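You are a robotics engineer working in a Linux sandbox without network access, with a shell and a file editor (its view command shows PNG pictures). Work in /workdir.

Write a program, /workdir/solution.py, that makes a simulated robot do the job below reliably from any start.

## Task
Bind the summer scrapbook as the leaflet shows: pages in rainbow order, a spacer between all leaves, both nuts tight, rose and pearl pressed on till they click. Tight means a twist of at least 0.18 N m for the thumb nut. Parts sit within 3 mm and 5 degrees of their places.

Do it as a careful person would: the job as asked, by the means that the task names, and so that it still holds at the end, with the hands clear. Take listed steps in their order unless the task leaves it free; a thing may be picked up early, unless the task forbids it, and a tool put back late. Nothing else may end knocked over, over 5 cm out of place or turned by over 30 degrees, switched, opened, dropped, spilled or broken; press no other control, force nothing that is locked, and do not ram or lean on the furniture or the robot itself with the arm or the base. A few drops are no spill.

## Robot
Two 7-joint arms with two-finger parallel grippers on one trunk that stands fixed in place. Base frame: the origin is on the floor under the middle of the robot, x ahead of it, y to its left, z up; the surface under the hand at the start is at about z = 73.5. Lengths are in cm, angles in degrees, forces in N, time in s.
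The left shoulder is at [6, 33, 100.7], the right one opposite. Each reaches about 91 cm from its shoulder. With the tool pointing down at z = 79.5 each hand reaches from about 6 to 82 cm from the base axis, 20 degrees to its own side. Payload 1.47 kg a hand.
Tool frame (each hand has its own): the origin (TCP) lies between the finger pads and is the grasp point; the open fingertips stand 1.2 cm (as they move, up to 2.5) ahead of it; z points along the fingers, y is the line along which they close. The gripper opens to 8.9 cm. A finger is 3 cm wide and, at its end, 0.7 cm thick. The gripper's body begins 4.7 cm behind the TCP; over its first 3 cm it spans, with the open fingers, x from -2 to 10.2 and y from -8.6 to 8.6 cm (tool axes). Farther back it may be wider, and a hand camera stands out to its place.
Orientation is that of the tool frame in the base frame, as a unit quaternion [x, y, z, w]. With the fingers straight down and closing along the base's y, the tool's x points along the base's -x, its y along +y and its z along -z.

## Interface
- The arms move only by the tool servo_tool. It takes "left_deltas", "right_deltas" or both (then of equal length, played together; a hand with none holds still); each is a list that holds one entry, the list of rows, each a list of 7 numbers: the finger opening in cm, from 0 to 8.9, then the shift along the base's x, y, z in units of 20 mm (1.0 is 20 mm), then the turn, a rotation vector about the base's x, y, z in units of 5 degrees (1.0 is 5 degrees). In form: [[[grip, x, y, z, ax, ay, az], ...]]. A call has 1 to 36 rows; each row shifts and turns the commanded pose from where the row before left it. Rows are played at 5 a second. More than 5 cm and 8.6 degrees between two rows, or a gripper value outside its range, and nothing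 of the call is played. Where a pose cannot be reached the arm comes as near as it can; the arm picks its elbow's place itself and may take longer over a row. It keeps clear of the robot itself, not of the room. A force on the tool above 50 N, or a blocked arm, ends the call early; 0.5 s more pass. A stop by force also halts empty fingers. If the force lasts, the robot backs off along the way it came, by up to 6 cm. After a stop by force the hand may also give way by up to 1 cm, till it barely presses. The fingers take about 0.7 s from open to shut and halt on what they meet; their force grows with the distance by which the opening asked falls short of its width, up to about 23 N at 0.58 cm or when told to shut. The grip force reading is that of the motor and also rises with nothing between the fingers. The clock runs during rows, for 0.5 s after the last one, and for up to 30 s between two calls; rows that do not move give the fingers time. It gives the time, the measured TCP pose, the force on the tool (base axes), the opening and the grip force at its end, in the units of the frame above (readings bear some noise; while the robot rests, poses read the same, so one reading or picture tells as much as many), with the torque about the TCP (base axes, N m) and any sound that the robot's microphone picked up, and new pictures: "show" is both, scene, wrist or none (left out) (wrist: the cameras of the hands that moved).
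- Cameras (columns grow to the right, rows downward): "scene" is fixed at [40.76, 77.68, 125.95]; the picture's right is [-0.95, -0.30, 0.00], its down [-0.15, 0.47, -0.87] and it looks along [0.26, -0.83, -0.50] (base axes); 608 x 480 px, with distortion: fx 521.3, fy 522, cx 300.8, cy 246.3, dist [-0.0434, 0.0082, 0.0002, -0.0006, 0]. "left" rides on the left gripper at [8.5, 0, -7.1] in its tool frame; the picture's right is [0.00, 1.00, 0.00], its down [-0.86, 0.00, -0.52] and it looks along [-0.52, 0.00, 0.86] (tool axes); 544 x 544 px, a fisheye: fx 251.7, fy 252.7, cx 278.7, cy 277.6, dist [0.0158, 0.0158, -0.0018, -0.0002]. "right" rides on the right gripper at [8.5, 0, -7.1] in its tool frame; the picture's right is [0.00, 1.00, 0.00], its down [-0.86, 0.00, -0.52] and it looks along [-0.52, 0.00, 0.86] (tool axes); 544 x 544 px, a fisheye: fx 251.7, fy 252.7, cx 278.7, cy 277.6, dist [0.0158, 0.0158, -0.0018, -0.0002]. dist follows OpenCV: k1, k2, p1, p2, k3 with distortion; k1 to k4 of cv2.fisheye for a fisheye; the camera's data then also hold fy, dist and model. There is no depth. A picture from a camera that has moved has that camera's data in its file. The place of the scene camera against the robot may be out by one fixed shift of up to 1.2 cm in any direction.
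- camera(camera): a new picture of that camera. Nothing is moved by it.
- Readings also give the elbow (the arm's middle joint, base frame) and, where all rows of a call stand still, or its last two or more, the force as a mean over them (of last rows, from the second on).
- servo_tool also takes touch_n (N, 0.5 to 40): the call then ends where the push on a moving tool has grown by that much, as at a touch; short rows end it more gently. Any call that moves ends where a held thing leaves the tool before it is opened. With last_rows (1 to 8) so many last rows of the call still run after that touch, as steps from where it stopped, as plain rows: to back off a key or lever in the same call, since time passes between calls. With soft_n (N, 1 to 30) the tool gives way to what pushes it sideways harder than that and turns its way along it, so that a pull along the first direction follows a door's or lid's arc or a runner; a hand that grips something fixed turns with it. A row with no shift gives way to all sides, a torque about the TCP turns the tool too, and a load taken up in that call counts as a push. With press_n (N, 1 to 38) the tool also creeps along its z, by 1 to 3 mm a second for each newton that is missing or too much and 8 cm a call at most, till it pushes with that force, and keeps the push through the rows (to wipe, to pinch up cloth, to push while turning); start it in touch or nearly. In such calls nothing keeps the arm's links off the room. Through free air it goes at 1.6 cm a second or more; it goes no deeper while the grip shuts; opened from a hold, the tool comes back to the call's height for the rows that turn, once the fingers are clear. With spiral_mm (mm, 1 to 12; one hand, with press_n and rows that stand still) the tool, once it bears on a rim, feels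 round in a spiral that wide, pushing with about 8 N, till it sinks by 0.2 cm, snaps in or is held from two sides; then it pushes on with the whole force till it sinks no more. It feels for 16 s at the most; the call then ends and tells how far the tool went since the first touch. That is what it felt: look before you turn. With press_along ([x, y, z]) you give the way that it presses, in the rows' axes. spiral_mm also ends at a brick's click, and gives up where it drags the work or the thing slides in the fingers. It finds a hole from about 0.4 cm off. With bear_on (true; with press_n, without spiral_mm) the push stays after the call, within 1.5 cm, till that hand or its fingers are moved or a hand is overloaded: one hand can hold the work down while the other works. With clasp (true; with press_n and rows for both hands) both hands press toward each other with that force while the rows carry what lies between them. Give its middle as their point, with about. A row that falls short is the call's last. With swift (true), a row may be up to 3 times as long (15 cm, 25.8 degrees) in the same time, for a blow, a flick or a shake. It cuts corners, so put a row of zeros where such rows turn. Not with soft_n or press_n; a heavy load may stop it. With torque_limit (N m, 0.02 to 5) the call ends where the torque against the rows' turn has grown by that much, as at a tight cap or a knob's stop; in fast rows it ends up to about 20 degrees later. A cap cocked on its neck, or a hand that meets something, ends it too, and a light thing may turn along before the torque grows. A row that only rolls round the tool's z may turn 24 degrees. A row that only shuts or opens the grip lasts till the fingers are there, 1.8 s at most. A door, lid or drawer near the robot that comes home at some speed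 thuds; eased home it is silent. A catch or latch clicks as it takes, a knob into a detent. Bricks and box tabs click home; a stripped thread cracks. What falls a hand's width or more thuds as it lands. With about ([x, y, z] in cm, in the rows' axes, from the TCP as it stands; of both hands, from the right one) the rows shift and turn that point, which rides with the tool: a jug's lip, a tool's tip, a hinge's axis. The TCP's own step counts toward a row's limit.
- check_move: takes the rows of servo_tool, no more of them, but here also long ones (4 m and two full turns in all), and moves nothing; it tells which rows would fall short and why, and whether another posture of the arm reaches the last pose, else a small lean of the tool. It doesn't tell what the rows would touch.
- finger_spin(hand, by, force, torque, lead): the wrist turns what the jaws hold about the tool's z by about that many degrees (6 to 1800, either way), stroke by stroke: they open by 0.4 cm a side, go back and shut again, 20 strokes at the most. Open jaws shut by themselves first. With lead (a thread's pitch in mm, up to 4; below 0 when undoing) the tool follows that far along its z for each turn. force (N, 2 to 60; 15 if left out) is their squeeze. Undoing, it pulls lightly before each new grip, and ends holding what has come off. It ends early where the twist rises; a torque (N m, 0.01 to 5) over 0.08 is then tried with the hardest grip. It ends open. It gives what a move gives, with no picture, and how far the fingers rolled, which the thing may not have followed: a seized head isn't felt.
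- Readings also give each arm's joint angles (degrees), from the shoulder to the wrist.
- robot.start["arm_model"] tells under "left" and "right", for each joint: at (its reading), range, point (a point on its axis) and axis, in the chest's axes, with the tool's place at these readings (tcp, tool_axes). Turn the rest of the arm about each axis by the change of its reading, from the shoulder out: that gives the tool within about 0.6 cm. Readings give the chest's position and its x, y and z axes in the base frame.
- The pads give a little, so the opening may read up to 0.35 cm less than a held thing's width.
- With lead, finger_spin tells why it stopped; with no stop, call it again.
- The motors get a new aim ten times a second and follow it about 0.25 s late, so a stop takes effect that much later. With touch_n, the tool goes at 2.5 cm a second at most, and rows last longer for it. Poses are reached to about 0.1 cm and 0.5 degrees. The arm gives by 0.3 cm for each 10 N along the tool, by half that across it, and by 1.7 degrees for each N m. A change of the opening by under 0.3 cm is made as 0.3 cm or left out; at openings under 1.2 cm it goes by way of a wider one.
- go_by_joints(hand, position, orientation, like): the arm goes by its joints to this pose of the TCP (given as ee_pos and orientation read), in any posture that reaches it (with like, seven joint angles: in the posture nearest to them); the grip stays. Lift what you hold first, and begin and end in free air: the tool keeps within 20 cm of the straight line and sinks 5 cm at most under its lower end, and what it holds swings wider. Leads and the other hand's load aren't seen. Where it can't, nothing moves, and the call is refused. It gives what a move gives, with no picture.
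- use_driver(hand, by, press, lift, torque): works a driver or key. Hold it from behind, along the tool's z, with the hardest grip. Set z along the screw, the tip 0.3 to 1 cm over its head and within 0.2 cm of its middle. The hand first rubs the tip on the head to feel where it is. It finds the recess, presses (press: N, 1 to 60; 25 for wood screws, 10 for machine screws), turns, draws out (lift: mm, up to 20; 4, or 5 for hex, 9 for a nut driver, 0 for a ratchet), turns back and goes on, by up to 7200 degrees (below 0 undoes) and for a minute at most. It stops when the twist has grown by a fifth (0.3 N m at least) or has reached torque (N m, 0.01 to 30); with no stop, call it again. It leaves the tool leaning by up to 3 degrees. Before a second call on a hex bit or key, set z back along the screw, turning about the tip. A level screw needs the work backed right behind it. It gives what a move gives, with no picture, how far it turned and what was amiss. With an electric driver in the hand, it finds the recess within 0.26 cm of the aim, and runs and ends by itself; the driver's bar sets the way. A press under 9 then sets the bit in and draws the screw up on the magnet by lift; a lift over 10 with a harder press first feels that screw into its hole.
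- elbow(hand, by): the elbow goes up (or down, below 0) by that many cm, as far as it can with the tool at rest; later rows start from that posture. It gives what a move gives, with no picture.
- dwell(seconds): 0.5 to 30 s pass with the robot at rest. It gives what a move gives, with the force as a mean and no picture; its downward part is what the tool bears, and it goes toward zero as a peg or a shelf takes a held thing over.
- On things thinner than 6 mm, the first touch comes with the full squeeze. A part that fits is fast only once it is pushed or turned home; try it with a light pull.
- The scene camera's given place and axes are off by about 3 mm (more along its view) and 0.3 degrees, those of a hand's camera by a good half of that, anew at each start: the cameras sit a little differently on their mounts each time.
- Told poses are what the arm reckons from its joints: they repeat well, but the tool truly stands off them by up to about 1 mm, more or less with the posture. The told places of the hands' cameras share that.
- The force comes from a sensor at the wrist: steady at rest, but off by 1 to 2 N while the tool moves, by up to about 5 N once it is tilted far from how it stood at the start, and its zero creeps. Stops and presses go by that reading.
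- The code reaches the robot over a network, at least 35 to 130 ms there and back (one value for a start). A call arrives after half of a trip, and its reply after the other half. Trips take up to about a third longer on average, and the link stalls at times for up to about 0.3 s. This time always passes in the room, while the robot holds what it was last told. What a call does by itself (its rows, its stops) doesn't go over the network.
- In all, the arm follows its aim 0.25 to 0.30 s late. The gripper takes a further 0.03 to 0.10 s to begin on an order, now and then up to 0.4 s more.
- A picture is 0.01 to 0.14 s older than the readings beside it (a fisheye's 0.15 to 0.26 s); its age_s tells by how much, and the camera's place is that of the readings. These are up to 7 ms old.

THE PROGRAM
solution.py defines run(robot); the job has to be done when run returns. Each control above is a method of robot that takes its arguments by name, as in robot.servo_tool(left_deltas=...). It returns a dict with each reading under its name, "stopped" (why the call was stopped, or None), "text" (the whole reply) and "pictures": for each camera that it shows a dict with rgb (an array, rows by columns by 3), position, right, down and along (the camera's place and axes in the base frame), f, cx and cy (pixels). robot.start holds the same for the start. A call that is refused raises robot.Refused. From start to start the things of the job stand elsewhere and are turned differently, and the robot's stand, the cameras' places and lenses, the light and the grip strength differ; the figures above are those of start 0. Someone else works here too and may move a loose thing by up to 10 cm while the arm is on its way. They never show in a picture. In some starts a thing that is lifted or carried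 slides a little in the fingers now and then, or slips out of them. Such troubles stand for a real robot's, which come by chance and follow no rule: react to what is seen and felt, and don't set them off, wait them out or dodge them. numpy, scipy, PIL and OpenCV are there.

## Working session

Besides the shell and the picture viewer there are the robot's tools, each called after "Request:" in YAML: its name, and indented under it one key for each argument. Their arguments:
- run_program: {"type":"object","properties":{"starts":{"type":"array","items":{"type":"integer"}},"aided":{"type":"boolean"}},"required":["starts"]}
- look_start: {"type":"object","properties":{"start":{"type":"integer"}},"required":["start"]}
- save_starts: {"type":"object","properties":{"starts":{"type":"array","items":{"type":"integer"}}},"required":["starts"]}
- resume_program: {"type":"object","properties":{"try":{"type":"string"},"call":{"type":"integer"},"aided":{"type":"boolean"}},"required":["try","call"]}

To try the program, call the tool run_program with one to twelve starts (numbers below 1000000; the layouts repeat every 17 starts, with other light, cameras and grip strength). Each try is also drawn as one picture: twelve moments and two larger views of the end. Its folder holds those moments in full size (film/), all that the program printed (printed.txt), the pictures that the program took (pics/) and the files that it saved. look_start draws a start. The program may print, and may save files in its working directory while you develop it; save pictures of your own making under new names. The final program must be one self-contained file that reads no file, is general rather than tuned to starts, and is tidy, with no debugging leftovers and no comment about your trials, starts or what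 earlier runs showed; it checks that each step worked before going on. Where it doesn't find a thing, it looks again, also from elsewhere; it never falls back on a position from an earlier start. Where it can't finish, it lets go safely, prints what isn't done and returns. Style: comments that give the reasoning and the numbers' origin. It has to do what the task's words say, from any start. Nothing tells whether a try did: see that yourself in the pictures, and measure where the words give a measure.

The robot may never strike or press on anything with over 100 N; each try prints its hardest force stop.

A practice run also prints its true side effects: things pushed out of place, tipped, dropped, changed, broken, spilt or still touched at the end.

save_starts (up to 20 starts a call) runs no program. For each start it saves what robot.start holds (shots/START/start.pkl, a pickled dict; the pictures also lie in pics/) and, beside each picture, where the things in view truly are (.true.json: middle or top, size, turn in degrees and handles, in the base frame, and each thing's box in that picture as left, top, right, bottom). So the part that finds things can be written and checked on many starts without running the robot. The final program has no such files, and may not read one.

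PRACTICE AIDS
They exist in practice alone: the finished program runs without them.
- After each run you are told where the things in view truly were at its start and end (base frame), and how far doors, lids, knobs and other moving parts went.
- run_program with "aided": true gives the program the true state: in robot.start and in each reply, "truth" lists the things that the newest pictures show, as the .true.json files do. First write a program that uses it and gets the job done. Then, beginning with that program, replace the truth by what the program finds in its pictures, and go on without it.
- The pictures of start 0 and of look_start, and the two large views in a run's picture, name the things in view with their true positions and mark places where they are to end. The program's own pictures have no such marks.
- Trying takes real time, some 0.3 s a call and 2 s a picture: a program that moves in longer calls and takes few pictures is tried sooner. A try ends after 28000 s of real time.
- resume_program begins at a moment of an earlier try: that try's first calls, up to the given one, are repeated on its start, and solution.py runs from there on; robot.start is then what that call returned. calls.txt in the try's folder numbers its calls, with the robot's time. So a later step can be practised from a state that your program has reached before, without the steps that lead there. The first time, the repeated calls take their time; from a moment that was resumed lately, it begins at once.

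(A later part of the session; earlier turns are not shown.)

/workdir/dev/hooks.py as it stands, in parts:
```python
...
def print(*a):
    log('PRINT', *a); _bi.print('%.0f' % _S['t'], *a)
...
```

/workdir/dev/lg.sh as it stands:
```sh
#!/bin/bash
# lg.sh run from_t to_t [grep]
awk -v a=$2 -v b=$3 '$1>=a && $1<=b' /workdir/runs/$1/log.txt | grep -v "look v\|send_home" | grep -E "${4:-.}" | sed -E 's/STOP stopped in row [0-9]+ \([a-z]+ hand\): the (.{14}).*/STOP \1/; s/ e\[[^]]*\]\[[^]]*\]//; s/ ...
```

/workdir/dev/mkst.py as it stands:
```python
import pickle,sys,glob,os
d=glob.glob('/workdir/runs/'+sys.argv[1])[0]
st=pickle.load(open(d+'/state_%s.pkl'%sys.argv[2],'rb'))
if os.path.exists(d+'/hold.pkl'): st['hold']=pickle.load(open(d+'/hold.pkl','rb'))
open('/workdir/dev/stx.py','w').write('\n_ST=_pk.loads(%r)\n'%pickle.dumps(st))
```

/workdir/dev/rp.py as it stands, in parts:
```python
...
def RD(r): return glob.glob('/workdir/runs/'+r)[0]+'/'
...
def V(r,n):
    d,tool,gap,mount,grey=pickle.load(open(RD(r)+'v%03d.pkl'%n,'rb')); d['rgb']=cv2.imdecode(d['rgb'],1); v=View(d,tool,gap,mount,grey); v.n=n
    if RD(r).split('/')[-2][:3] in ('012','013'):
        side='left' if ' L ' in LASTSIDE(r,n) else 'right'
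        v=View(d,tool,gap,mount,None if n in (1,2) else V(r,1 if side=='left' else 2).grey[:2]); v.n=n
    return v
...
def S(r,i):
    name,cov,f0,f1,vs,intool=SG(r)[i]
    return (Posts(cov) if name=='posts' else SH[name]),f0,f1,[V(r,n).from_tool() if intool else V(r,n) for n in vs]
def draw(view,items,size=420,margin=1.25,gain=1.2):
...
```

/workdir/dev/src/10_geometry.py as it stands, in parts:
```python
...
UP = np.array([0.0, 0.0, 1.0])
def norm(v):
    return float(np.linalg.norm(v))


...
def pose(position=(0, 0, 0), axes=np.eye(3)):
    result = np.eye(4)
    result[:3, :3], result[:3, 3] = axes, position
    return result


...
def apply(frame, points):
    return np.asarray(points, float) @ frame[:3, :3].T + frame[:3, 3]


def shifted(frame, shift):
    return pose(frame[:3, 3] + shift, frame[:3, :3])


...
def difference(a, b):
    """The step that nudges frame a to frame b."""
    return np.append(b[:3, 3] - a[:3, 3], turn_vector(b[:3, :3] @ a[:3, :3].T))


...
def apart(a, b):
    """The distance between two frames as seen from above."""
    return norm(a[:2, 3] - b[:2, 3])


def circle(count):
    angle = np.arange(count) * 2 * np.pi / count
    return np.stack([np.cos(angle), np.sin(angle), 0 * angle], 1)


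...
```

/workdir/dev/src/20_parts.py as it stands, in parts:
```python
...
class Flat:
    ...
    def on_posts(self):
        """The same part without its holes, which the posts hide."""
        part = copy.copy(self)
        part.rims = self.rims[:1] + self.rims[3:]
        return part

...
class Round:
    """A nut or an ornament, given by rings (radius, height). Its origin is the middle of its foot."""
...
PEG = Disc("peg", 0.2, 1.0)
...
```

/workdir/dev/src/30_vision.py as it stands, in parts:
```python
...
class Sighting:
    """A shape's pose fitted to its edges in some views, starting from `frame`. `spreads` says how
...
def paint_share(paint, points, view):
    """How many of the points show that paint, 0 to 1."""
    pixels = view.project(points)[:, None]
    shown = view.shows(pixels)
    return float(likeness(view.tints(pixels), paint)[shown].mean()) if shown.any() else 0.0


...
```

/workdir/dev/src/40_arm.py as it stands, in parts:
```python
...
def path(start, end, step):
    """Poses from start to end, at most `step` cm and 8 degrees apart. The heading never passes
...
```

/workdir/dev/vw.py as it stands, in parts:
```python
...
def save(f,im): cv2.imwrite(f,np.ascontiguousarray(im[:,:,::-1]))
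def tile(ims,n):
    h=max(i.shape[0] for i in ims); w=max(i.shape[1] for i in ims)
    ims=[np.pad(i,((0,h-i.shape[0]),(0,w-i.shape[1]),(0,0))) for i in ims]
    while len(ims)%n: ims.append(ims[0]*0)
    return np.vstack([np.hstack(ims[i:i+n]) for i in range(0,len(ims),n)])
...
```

```bash
cd /workdir/dev; W=230 ./lg.sh 023_start23 0 9999 | grep -v "go_over\|park"
```

```text
1254.7 spot rose 2 ['[73.9 -30.1 74.8] 0.98'] 0.0s
1254.7 hold rose right lean 12 w 2.54 cost 14.2 [-1.05 0.61 2.94] rv[-6. -10.4] yaw -30.0 3.1s
1260.5 fit0 rose recognise<inspect [4] [73.98 -30.04 73.72] rv[0. -0.] yaw -0.0 d [0.03 0.03 -0.23] [-0. -0. -0.] sup 0.94 weak 0.94 vis 1.00 paint 0.96 0.00
1260.5 hold rose right lean 12 w 2.54 cost 14.2 [-1.05 0.61 2.94] rv[-6. -10.4] yaw -30.0 3.2s
1269.8 #16 R feel<pick_up [72.9 -29.4 78.97] rv[-5.9 -10.1] yaw -29.8 F [-0.8, -0.4, 0.9] Tz 0.02 gap 3.6 0.1 
1269.8 fit1 rose pick_up<run [5] [73.73 -29.92 73.64] rv[0. 0.] yaw -0.0 d [-0.24 0.12 -0.08] [0. 0. -0.] sup 0.85 weak 0.85 vis 1.00 paint 0.82 0.00
1269.8 fit2 rose pick_up<run [4, 5] [73.98 -30.05 74.07] rv[0. 0.] yaw -0.0 d [-0. -0.01 0.35] [0. 0. -0.] sup 0.78 weak 0.78 vis 1.00 paint 0.96 0.00
1274.5 #18 R pick_up<run [72.89 -29.4 77.09] rv[-5.9 -10.2] yaw -29.8 F [-1.0, -0.7, 1.5] Tz 0.03 gap 3.6 0.1 
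1276.2 #19 R grip<pick_up [72.96 -29.44 77.19] rv[-6. -10.4] yaw -29.9 F [-1.2, -0.9, 3.7] Tz 0.01 gap 2.41 16.7 
1278.3 #20 R move<pick_up [72.98 -29.45 86.74] rv[-6. -10.3] yaw -29.9 F [-0.8, -0.3, 0.8] Tz 0.02 gap 2.41 16.6 
1280.8 fit3 rose run<<module> [6] [0.21 -0.01 3.52] rv[-0. -12.1] yaw -30.5 d [-0.31 -0.03 0.23] [-0. -0.1 -0. ] sup 1.00 weak 1.00 vis 0.54 paint 0.89 0.00
1280.8 fit4 front cover run<<module> [6] [66.08 -12.89 80.02] rv[-4.7 -1.4] yaw 0.6 d [-0.16 0.12 -0.42] [-4.7 -1.4 0. ] sup 0.69 weak 0.46 vis 1.00 paint 0.77 0.05
1280.8 fit5 peg run<<module> [6] [63.41 -18.03 80.36] rv[-4.7 -1.4] yaw 0.6 d [0.09 -0.06 -0. ] [0. 0. 0.] sup 1.00 weak 1.00 vis 1.00 paint 0.37 0.00
1282.6 #23 R move<run [62.16 -17.94 85.07] rv[0.2 -12.1] yaw 0.6 F [-0.7, -0.5, 1.0] Tz 0.02 gap 2.41 17.0 
1290.6 #25 R feel<run [62.18 -17.95 83.56] rv[0.1 -12.1] yaw 0.6 F [-1.0, -0.4, 1.8] Tz 0.01 gap 2.41 17.0 STOP force on the t
1290.6 nut at [-0.01 -0.01 0.08 -0.06 -0.06 0.01]
1290.6 TRUTH [('ront cover', [66.2, -18.4, 80.9], [80.0, 81.9], 3)]
1290.6 STATE rose call 26
1293.8 #27 R run<<module> [62.2 -18.01 83.29] rv[-0.1 -12.1] yaw 0.6 F [-2.6, -2.4, 5.0] Tz -0.02 gap 2.41 16.8 {'heard': 'snap'} 
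1293.8 TRUTH [('ront cover', [66.2, -18.4, 80.8], [80.0, 81.5], 1)]
1297.0 #29 R run<<module> [62.24 -17.99 83.26] rv[-0.1 -12.2] yaw 0.4 F [-5.0, -3.2, 9.7] Tz -0.07 gap 2.41 16.4 
1297.0 TRUTH [('ront cover', [66.3, -18.4, 80.7], [80.0, 81.5], 1)]
1300.2 #31 R run<<module> [62.28 -17.97 83.24] rv[0. -12.4] yaw 0.2 F [-5.8, -2.7, 14.8] Tz -0.14 gap 2.41 16.4 
1300.2 TRUTH [('ront cover', [66.3, -18.4, 80.7], [80.0, 81.4], 0)]
1303.3 #33 R run<<module> [62.33 -17.96 83.21] rv[-0.1 -12.4] yaw 0.2 F [-9.6, -3.8, 21.1] Tz -0.13 gap 2.41 17.2 
1303.3 TRUTH [('ront cover', [66.4, -18.4, 80.7], [80.0, 81.4], 0)]
1306.5 #35 R run<<module> [62.36 -17.97 83.18] rv[0. -12.6] yaw 0.4 F [-11.6, -5.1, 28.1] Tz -0.07 gap 2.41 16.4 
1306.5 TRUTH [('ront cover', [66.4, -18.4, 80.7], [80.0, 81.4], 0)]
1309.7 #37 R run<<module> [62.4 -17.97 83.16] rv[0. -12.7] yaw 0.4 F [-15.7, -6.3, 35.8] Tz -0.05 gap 2.41 16.6 
1309.7 TRUTH [('ront cover', [66.4, -18.4, 80.7], [80.0, 81.3], 0)]
1312.0 #39 R grip<run [62.38 -17.94 83.26] rv[-0.4 -12.2] yaw 0.5 F [-0.8, -0.2, 1.2] Tz 0.01 gap 3.6 0.1 
1313.4 #40 R move<run [62.14 -17.93 84.4 ] rv[0. -12.1] yaw 0.5 F [-0.6, -0.6, 1.0] Tz 0.01 gap 3.6 0.1 
1315.3 TRUTH [('ront cover', [66.4, -18.3, 80.9], [80.0, 81.9], 3)]
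1315.3 spot pearl 3 ['[68.1 -62.3 73.9] 0.63'] 0.1s
1315.3 hold pearl right lean -9 w 2.4 cost 12.5 [-0.28 -1.05 2.89] rv[8.7 -2.3] yaw -105.0 3.1s
1321.8 fit6 pearl recognise<inspect [9] [68.17 -62.3 72.66] rv[-0. 0.] yaw -0.0 d [0.08 0.04 -0.53] [-0. -0. 0.] sup 1.00 weak 1.00 vis 1.00 paint 0.94 0.12
1321.8 hold pearl right lean -9 w 2.4 cost 12.5 [-0.28 -1.05 2.89] rv[8.7 -2.3] yaw -105.0 3.0s
1332.6 #47 R feel<pick_up [67.9 -63.31 77.63] rv[8.6 -2.2] yaw -104.8 F [-0.8, -0.4, 1.1] Tz -0.02 gap 3.46 0.0 
1332.6 fit7 pearl pick_up<run [10] [68.35 -62.05 73.38] rv[-0. -0.] yaw -0.0 d [0.17 0.25 0.72] [-0. -0. -0.] sup 0.82 weak 0.82 vis 1.00 paint 0.00 0.00
1332.6 fit8 pearl pick_up<run [9, 10] [68.17 -62.3 73.31] rv[0. 0.] yaw 0.0 d [0. 0. 0.65] [0. 0. 0.] sup 0.79 weak 0.79 vis 1.00 paint 0.94 0.12
1337.3 #49 R pick_up<run [67.91 -63.35 76.26] rv[8.6 -2.2] yaw -104.8 F [-0.5, -0.7, 1.1] Tz 0.0 gap 3.46 0.1 
1339.1 #50 R grip<pick_up [67.93 -63.32 76.27] rv[8.6 -2.2] yaw -105.3 F [-0.5, -0.8, 0.7] Tz 0.0 gap 2.3 17.2 
1341.1 #51 R move<pick_up [67.98 -63.34 86.81] rv[8.6 -2.2] yaw -105.3 F [-0.5, -0.5, 1.0] Tz -0.02 gap 2.3 17.1 
1346.8 fit9 pearl run<<module> [11] [-0.83 -0.01 3.05] rv[0.1 10.5] yaw -105.1 d [-0.26 -0.04 -0.04] [0. 1.6 -0. ] sup 0.91 weak 0.91 vis 0.52 paint 0.03 0.00
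1346.8 fit10 front cover run<<module> [11] [66.56 -12.81 80.59] rv[-2.2 3.2] yaw -0.4 d [0.32 0.21 0.15] [-2.2 3.1 -0.8] sup 0.78 weak 0.60 vis 0.65 paint 0.85 0.06
1346.8 fit11 peg run<<module> [11] [63.65 -22.18 81.11] rv[-2.2 3.2] yaw -0.4 d [-0.08 0.07 -0. ] [0. -0. -0.] sup 1.00 weak 1.00 vis 1.00 paint 0.85 0.00
1348.8 #54 R move<run [64.19 -21.23 85.66] rv[-7.9 4.2] yaw 60.1 F [-0.7, -0.6, 0.5] Tz 0.0 gap 2.3 16.0 
1357.2 #56 R feel<run [64.17 -21.28 84. ] rv[-7.9 4.3] yaw 60.1 F [-1.1, -1.0, 1.0] Tz 0.01 gap 2.3 17.1 STOP force on the t
1357.2 nut at [-0.03 -0.08 -0.07 -0.14 -0.03 -0.1 ]
1357.2 TRUTH [('ront cover', [66.4, -18.3, 80.9], [80.0, 81.9], 3)]
1357.2 STATE pearl call 57
1358.6 #58 R grip<run [64.1 -21.21 83.95] rv[-7.9 4.5] yaw 60.1 F [-3.0, -1.3, -0.8] Tz -0.02 gap 3.53 0.0 
1360.2 #59 R move<run [63.74 -22.06 86.6 ] rv[0.1 0.1] yaw 60.0 F [-0.6, -0.5, 0.7] Tz 0.0 gap 3.56 0.1 
1360.2 TRUTH [('ront cover', [66.4, -18.3, 80.9], [80.0, 81.9], 3)]
1361.8 #61 R grip<run [63.74 -22.05 86.6 ] rv[0.1 0.1] yaw 60.1 F [-0.6, -0.7, 0.8] Tz 0.0 gap 0.0 23.0 
1366.9 #62 R feel<run [63.73 -22.12 84.84] rv[-0.1 0.1] yaw 60.0 F [-0.6, -0.8, 2.0] Tz 0.0 gap 0.0 22.1 STOP force on the t
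1370.0 #63 R run<<module> [63.77 -22.14 84.78] rv[-0.1 0.1] yaw 60.0 F [-2.0, -1.0, 5.6] Tz 0.0 gap 0.0 22.0 
1370.0 TRUTH [('ront cover', [66.4, -18.3, 80.9], [80.0, 81.9], 3)]
1373.2 #65 R run<<module> [63.74 -22.1 84.74] rv[-0.1 -0.1] yaw 60.0 F [-3.3, -1.4, 10.0] Tz -0.02 gap 0.0 22.5 {'heard': 'snap'} 
1373.2 TRUTH [('ront cover', [66.4, -18.3, 80.9], [80.0, 81.9], 3)]
1376.3 #67 R run<<module> [63.76 -22.11 84.72] rv[-0.3 -0. ] yaw 60.0 F [-5.8, -1.8, 14.9] Tz -0.02 gap 0.0 22.2 
1376.3 TRUTH [('ront cover', [66.4, -18.3, 80.9], [80.0, 81.8], 3)]
1379.5 #69 R run<<module> [63.77 -22.11 84.71] rv[-0.4 -0.1] yaw 60.0 F [-8.4, -2.1, 19.8] Tz -0.03 gap 0.0 21.9 
1379.5 TRUTH [('ront cover', [66.4, -18.3, 80.9], [80.0, 81.8], 2)]
1382.7 #71 R run<<module> [63.79 -22.11 84.69] rv[-0.6 0.1] yaw 59.9 F [-12.6, -3.0, 27.6] Tz -0.05 gap 0.0 21.5 
1382.7 TRUTH [('ront cover', [66.4, -18.3, 80.9], [80.0, 81.8], 2)]
1385.9 #73 R run<<module> [63.84 -22.1 84.67] rv[-0.7 0. ] yaw 59.9 F [-16.8, -4.0, 35.6] Tz -0.07 gap 0.0 22.2 
1385.9 TRUTH [('ront cover', [66.5, -18.3, 80.9], [80.0, 81.8], 2)]
1387.3 #75 R move<run [63.8 -22.1 84.73] rv[-0.3 -0.2] yaw 59.9 F [-0.8, -0.9, 4.8] Tz 0.0 gap 0.0 21.8 
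1390.0 TRUTH [('ront cover', [66.5, -18.3, 80.9], [80.0, 81.9], 3)]
```

```bash
cd /workdir/dev
grep -E "#(37|39|40|41|73|75|76) " ../runs/023_start23/log.txt | cut -c1-190
cat > t11.py <<'EOF'
exec(open('rp.py').read())
from scipy.optimize import minimize
ims=[]
data={'rose':[('014_start23',7),('014_start23',8),('014_start23',9),('023_start23',4),('023_start23',5),('016_start23',10),('016_start23',11)],'pearl':[('023_start23',9),('023_start23',10),('014_start23',4),('014_start23',5),('014_start23',6)]}
for name,rings in (('rose',((1.2,0),(1.2,0.7),(1.3,1.05),(0.7,1.45))),('pearl',((1.2, 0), (1.2, 0.8), (1.05, 1.1), (0.65, 1.32), (0.05, 1.4)))):
    sh=Round(name,name,rings)
    for r,n in data[name]:
        v=V(r,n); p=(73.97,-30.05,74.4) if name=='rose' else (72.96,-70.28,73.5) if (r[:3]=='014' and n>4) else (68.17,-62.33,73.5)
        ims.append(draw(v,[(sh,pose(p))],300,1.5,1.8))
        s=Sighting(sh,pose(p),[v],(1,1,0.001,.01,.01,.01),0.3); s2=Sighting(sh,pose(p),[v],sh.spreads,0.3); print(name,r,n,s.frame[:3,3]-p,round(s.support,2),s2.frame[:3,3]-p,round(s2.support,2))
vw.save('/workdir/tmp/a.png',vw.tile(ims,4))
EOF
python t11.py
```

```text
1309.7 #37 R run<<module>  [ 62.4  -17.97  83.16] rv[  0.  -12.7] yaw 0.4 e[ 0.04  0.   -0.02][ 0.  -0.1 -0. ] F [-15.7, -6.3, 35.8] Tz -0.05 gap 2.41 16.6   
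1312.0 #39 R grip<run  [ 62.38 -17.94  83.26] rv[ -0.4 -12.2] yaw 0.5 e[-0.02  0.03  0.1 ][-0.5  0.6  0.1] F [-0.8, -0.2, 1.2] Tz 0.01 gap 3.6 0.1   
1313.4 #40 R move<run  [ 62.14 -17.93  84.4 ] rv[  0.  -12.1] yaw 0.5 e[-0.26  0.04 -2.35][-0.   0.7  0.1] F [-0.6, -0.6, 1.0] Tz 0.01 gap 3.6 0.1   
1315.3 #41 R move<go_over  [ 55.29 -20.23  86.73] rv[ 0.2 -0.1] yaw 14.4 e[ 0.03  0.01 -0.02][ 0.2 -0.1 -0.2] F [-0.3, -0.6, 0.9] Tz -0.01 gap 8.86 0.0   
1385.9 #73 R run<<module>  [ 63.84 -22.1   84.67] rv[-0.7  0. ] yaw 59.9 e[ 0.05  0.01 -0.02][-0.1 -0.1  0. ] F [-16.8, -4.0, 35.6] Tz -0.07 gap 0.0 22.2   
1387.3 #75 R move<run  [ 63.8  -22.1   84.73] rv[-0.3 -0.2] yaw 59.9 e[-0.04  0.   -2.02][ 0.4 -0.2  0. ] F [-0.8, -0.9, 4.8] Tz 0.0 gap 0.0 21.8   
1390.0 #76 R move<go_over  [ 55.04 -24.05  86.54] rv[0.2 0. ] yaw 10.4 e[-0.12 -0.02 -0.21][0.2 0.  0.1] F [-0.7, -0.4, 0.7] Tz 0.0 gap 8.89 0.1   
rose 014_start23 7 [-0.01  0.   -0.  ] 0.81 [-0.03  0.03 -0.64] 0.97
rose 014_start23 8 [-0.06  0.1  -0.  ] 0.9 [-0.08  0.13 -0.04] 0.9
rose 014_start23 9 [-0.04 -0.02 -0.  ] 0.87 [-0.15 -0.07 -0.19] 0.9
rose 023_start23 4 [ 0.03 -0.01 -0.  ] 0.81 [ 0.01  0.01 -0.61] 0.94
rose 023_start23 5 [-0.01  0.02 -0.  ] 0.87 [-0.1   0.06 -0.23] 0.93
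rose 016_start23 10 [-0.05 -0.16  0.  ] 0.76 [-0.12 -0.02  0.25] 0.76
rose 016_start23 11 [ 0.02 -0.03 -0.  ] 0.85 [ 0.17 -0.33 -0.52] 0.85
pearl 023_start23 9 [ 0.    0.03 -0.  ] 1.0 [ 0.    0.03 -0.68] 1.0
pearl 023_start23 10 [0.17 0.24 0.  ] 0.75 [0.12 0.02 0.17] 0.76
pearl 014_start23 4 [-0.  0. -0.] 1.0 [-0.01 -0.   -0.6 ] 1.0
pearl 014_start23 5 [ 0.  0. -0.] 1.0 [ 0.01 -0.   -0.17] 1.0
pearl 014_start23 6 [-0.   -0.14  0.  ] 0.83 [ 0.   -0.11  0.03] 0.83
```

View /workdir/tmp/a.png

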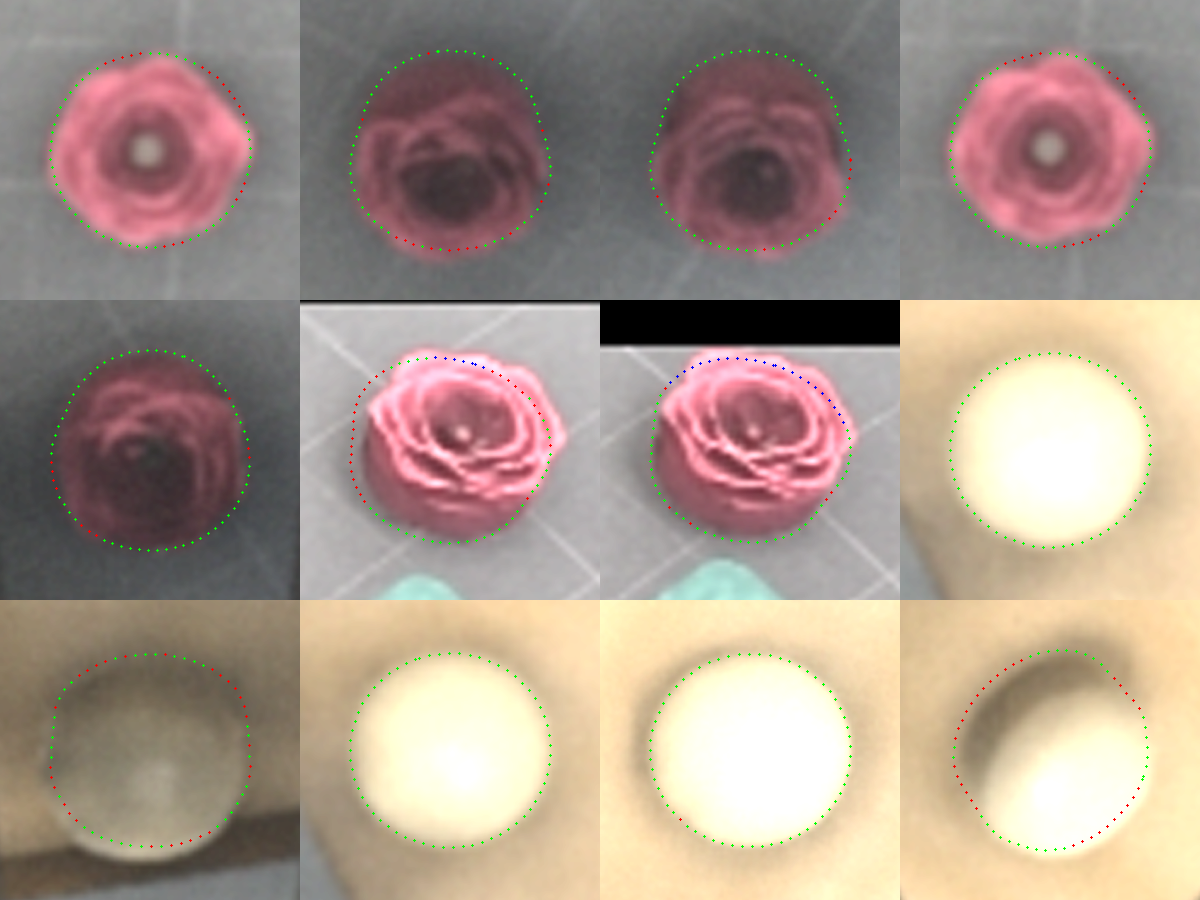

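```bash
cd /workdir/dev; cat > t12.py <<'EOF'
exec(open('rp.py').read())
import os,re
for r in sorted(glob.glob('/workdir/runs/01[23]*')):
    if not os.path.exists(r+'/sightings.pkl'): continue
    r=os.path.basename(r); out=[]
    for l in open(RD(r)+'log.txt'):
        m=re.search(r'fit(\d+) .*is_seated',l)
        if not m: continue
        sh,f0,f1,vs=S(r,int(m.group(1))); s=Sighting(sh.on_posts(),f0,vs,(0.2,0.2,0.05,0.2,0.2,1),0.3)
        out.append('%s%s %.2f/%.2f p%.2f d%.2f'%(sh.name[:2],m.group(1),s.support,s.weakest,paint_share(sh.paint,apply(s.frame,sh.face),vs[0]),norm(difference(f0,s.frame)[:3])))
    print(r,' | '.join(out))
r='023_start23'
for i in (5,11):
    sh,f0,f1,vs=S(r,i); f1=pose(apply(f1,UP)-UP)
    for reach in (0.3,0.5): print('peg',reach,[(d,sum(apart(Sighting(PEG,shifted(f1,d*c),vs,(0.5,0.5,0.01,.01,.01,.5),reach).frame,f1)<0.05 for c in circle(8))) for d in (0.1,0.2,0.3,0.4)])
EOF
python t12.py; grep -h -B7 "left the tool" ../runs/01[23]*/log.txt | grep -E "#|left the" | sed -E 's/ e\[[^]]*\]\[[^]]*\]//; s/rv\[[^]]*\]//; s/ +/ /g' | cut -c1-170; grep -h "remeasure" ../runs/01[23]*/log.txt | python -c "
import sys,re,numpy as np
for l in sys.stdin:
    m=re.search(r' d \[(.*?)\] \[(.*?)\] sup (\S+)',l); d=np.array(m.group(1).split(),float); a=np.array(m.group(2).split(),float)
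    if (np.abs(d).max()>0.3 or np.abs(a).max()>2.5) and float(m.group(3))>0.85: print(l[:60].strip(),d,a,m.group(3))
" | head -20
```

```text
012_start1 sp8 0.94/0.94 p0.84 d0.08 | re15 0.96/0.94 p0.95 d0.08 | sp28 0.98/0.98 p0.86 d0.12 | or37 0.98/0.97 p0.89 d0.08 | sp44 0.98/0.98 p0.87 d0.17 | ye51 0.94/0.90 p0.80 d0.03 | sp60 0.95/0.95 p0.89 d0.10 | gr70 0.97/0.95 p0.91 d0.10 | sp78 0.99/0.99 p0.93 d0.08
012_start10 sp9 0.92/0.92 p0.83 d0.14 | re20 0.97/0.95 p0.94 d0.10 | sp28 0.93/0.93 p0.80 d0.15 | or40 0.97/0.95 p0.87 d0.08 | sp48 0.95/0.95 p0.85 d0.14 | ye56 0.98/0.97 p0.78 d0.04 | sp63 0.65/0.65 p0.86 d0.07 | gr70 0.96/0.94 p0.92 d0.06 | sp85 0.97/0.97 p0.90 d0.05 | bl94 0.98/0.97 p0.86 d0.08 | sp101 0.99/0.99 p0.92 d0.04 | vi120 0.99/0.98 p0.83 d0.12
013_start17 sp11 0.94/0.94 p0.83 d0.03 | re22 0.97/0.95 p0.94 d0.11 | sp33 0.97/0.97 p0.82 d0.01 | or44 0.98/0.97 p0.88 d0.09 | sp55 0.97/0.97 p0.87 d0.13 | sp66 0.97/0.97 p0.87 d0.12 | sp77 0.90/0.90 p0.87 d0.09 | sp88 0.47/0.47 p0.85 d0.12 | sp99 0.51/0.51 p0.79 d0.20 | sp101 0.58/0.58 p0.80 d0.22
013_start22 sp11 0.93/0.93 p0.87 d0.03 | re22 0.97/0.95 p0.95 d0.03 | sp33 0.91/0.91 p0.83 d0.09 | or44 0.99/0.98 p0.88 d0.05 | sp55 0.93/0.93 p0.89 d0.05 | sp57 0.95/0.95 p0.88 d0.02 | sp60 0.97/0.97 p0.86 d0.04 | sp63 0.94/0.94 p0.89 d0.01 | sp66 0.95/0.95 p0.89 d0.03 | sp69 0.94/0.94 p0.88 d0.03
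013_start23 sp11 0.93/0.93 p0.86 d0.19 | re22 0.96/0.93 p0.95 d0.07 | sp33 0.95/0.95 p0.85 d0.07 | or44 0.99/0.98 p0.88 d0.04 | sp55 0.94/0.94 p0.89 d0.11 | ye66 0.98/0.97 p0.83 d0.04 | sp77 0.89/0.89 p0.88 d0.08 | gr88 0.95/0.93 p0.94 d0.07 | sp99 0.97/0.97 p0.93 d0.02 | bl110 0.99/0.98 p0.88 d0.05 | sp121 0.99/0.99 p0.93 d0.05 | vi132 0.99/0.98 p0.86 d0.06 | sp143 0.76/0.76 p0.95 d0.07 | fr154 1.00/1.00 p0.94 d0.08 | bi156 0.16/0.16 p0.00 d0.09 | bi167 1.00/1.00 p0.68 d0.04
013_start31 sp11 0.92/0.92 p0.83 d0.01 | re22 0.96/0.94 p0.95 d0.05 | sp33 0.92/0.92 p0.87 d0.08 | or44 0.31/0.28 p0.60 d0.25 | or46 0.29/0.28 p0.62 d0.21 | or48 0.29/0.28 p0.60 d0.22 | or50 0.30/0.28 p0.60 d0.23 | or52 0.29/0.27 p0.61 d0.21 | or54 0.30/0.28 p0.60 d0.23
013_start33 sp11 0.94/0.94 p0.82 d0.05 | re22 0.97/0.95 p0.95 d0.06 | sp33 0.93/0.93 p0.80 d0.04 | or44 0.99/0.98 p0.86 d0.05 | sp55 0.97/0.97 p0.83 d0.15 | sp66 0.93/0.93 p0.81 d0.21 | sp77 0.74/0.74 p0.83 d0.06 | sp88 0.57/0.57 p0.82 d0.08 | sp99 0.56/0.56 p0.81 d0.20 | sp101 0.59/0.59 p0.80 d0.20
peg 0.3 [(0.1, 8), (0.2, 8), (0.3, 8), (0.4, 0)]
peg 0.5 [(0.1, 8), (0.2, 8), (0.3, 8), (0.4, 8)]
peg 0.3 [(0.1, 8), (0.2, 8), (0.3, 8), (0.4, 2)]
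peg 0.5 [(0.1, 8), (0.2, 8), (0.3, 8), (0.4, 8)]
 395.7 #218 R move<go_over [ 53.39 -32.49 86.72] yaw -0.1 F [0.2, 0.2, -0.2] Tz 0.0 gap 8.09 0.1 
 399.6 #219 R feel<pick_up [ 53.37 -32.47 78.73] yaw -0.1 F [0.2, 0.2, -0.3] Tz 0.0 gap 8.09 0.1 
 402.8 #221 R pick_up<bind [ 53.35 -32.5 77.32] yaw -0.1 F [0.2, 0.1, -0.2] Tz -0.01 gap 8.09 0.1 
 404.6 #222 R grip<pick_up [ 53.36 -32.51 77.35] yaw -0.1 F [0.3, 0.1, -0.2] Tz -0.02 gap 6.99 27.5 
 406.4 #223 R move<pick_up [ 53.34 -32.53 86.69] yaw -0.1 F [0.3, 0.0, -0.1] Tz 0.0 gap 6.21 0.2 STOP stopped in row 7 (right hand): the held thing left the tool; the com
 406.4 PRINT the right hand was stopped: stopped in row 7 (right hand): the held thing left the tool; the commanded pose is now the measured one
 650.5 #404 R move<go_over [ 72.33 -46.1 86.9 ] yaw 0.2 F [-0.5, 0.3, 0.1] Tz 0.0 gap 2.67 0.2 
 654.2 #405 R feel<pick_up [ 72.32 -46.13 79.17] yaw 0.7 F [-0.2, 0.0, 0.2] Tz 0.01 gap 2.67 0.0 
 656.8 #407 R pick_up<bind [ 72.32 -46.13 78.02] yaw 0.7 F [-0.7, 0.2, 0.2] Tz 0.01 gap 2.67 0.0 
 658.4 #408 R grip<pick_up [ 72.37 -46.18 78.35] yaw 0.7 F [-0.5, 0.3, 1.1] Tz 0.0 gap 0.76 0.0 STOP stopped in row 2 (right hand): the held thing left the tool; the comm
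 695.7 #424 R move<go_over [ 72.44 -45.86 86.78] yaw 5.0 F [-0.5, 0.0, -0.2] Tz 0.0 gap 2.67 0.1 
 699.5 #425 R feel<pick_up [ 72.48 -45.84 79.27] yaw 4.9 F [-0.5, 0.1, 0.2] Tz 0.0 gap 2.67 0.1 
 702.1 #427 R pick_up<bind [ 72.49 -45.85 78.09] yaw 4.9 F [-0.6, -0.2, 0.3] Tz 0.0 gap 2.67 0.0 
 703.7 #428 R grip<pick_up [ 72.53 -45.88 78.35] yaw 4.9 F [-0.8, 0.0, 1.9] Tz -0.01 gap 0.8 0.0 STOP stopped in row 2 (right hand): the held thing left the tool; the com
 236.3 #121 R move<thread [66.36 -9.82 84.84] yaw -0.5 F [0.0, 0.1, -0.3] Tz 0.0 gap 7.0 19.7 
 237.4 #123 R move<thread [66.38 -9.83 84.49] yaw 0.0 F [0.1, -0.1, 0.3] Tz 0.0 gap 6.21 0.0 STOP stopped in row 3 (right hand): the held thing left the tool; the command
 237.4 PRINT the right hand was stopped: stopped in row 3 (right hand): the held thing left the tool; the commanded pose is now the measured one
220.0     fit27 spacer remeasure<thread [35] [0.84 0.06 2.2 [ 0.05 -0.01 -0.13] [ 0.   2.9 -0.1] 0.87
602.5     fit108 violet page remeasure<thread [98] [-0.18 - [-0.05  0.01  0.19] [0. 4. 0.] 0.89
274.8     fit53 spacer remeasure<thread [38] [0.32 0.06 1.4 [ 0.31  0.04 -0.42] [0.  2.5 0.2] 0.90
274.8     fit54 spacer remeasure<thread [38] [0.37 0.06 1.4 [ 0.36  0.04 -0.47] [0.  2.7 0.2] 0.92
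154.8     fit16 red page remeasure<sight_posts [22] [ 0.12 [0.05 0.01 0.32] [ 0.  -1.  -0.1] 0.96
154.8     fit17 red page remeasure<sight_posts [22] [ 0.12 [0.06 0.01 0.32] [ 0.  -1.1 -0.1] 0.95
283.7     fit53 spacer remeasure<thread [38] [0.57 0.06 1.5 [ 0.44  0.08 -0.52] [-0.   4.4  0.3] 0.91
283.7     fit54 spacer remeasure<thread [38] [0.6  0.06 1.5 [ 0.48  0.08 -0.56] [-0.   4.8  0.3] 0.91
```

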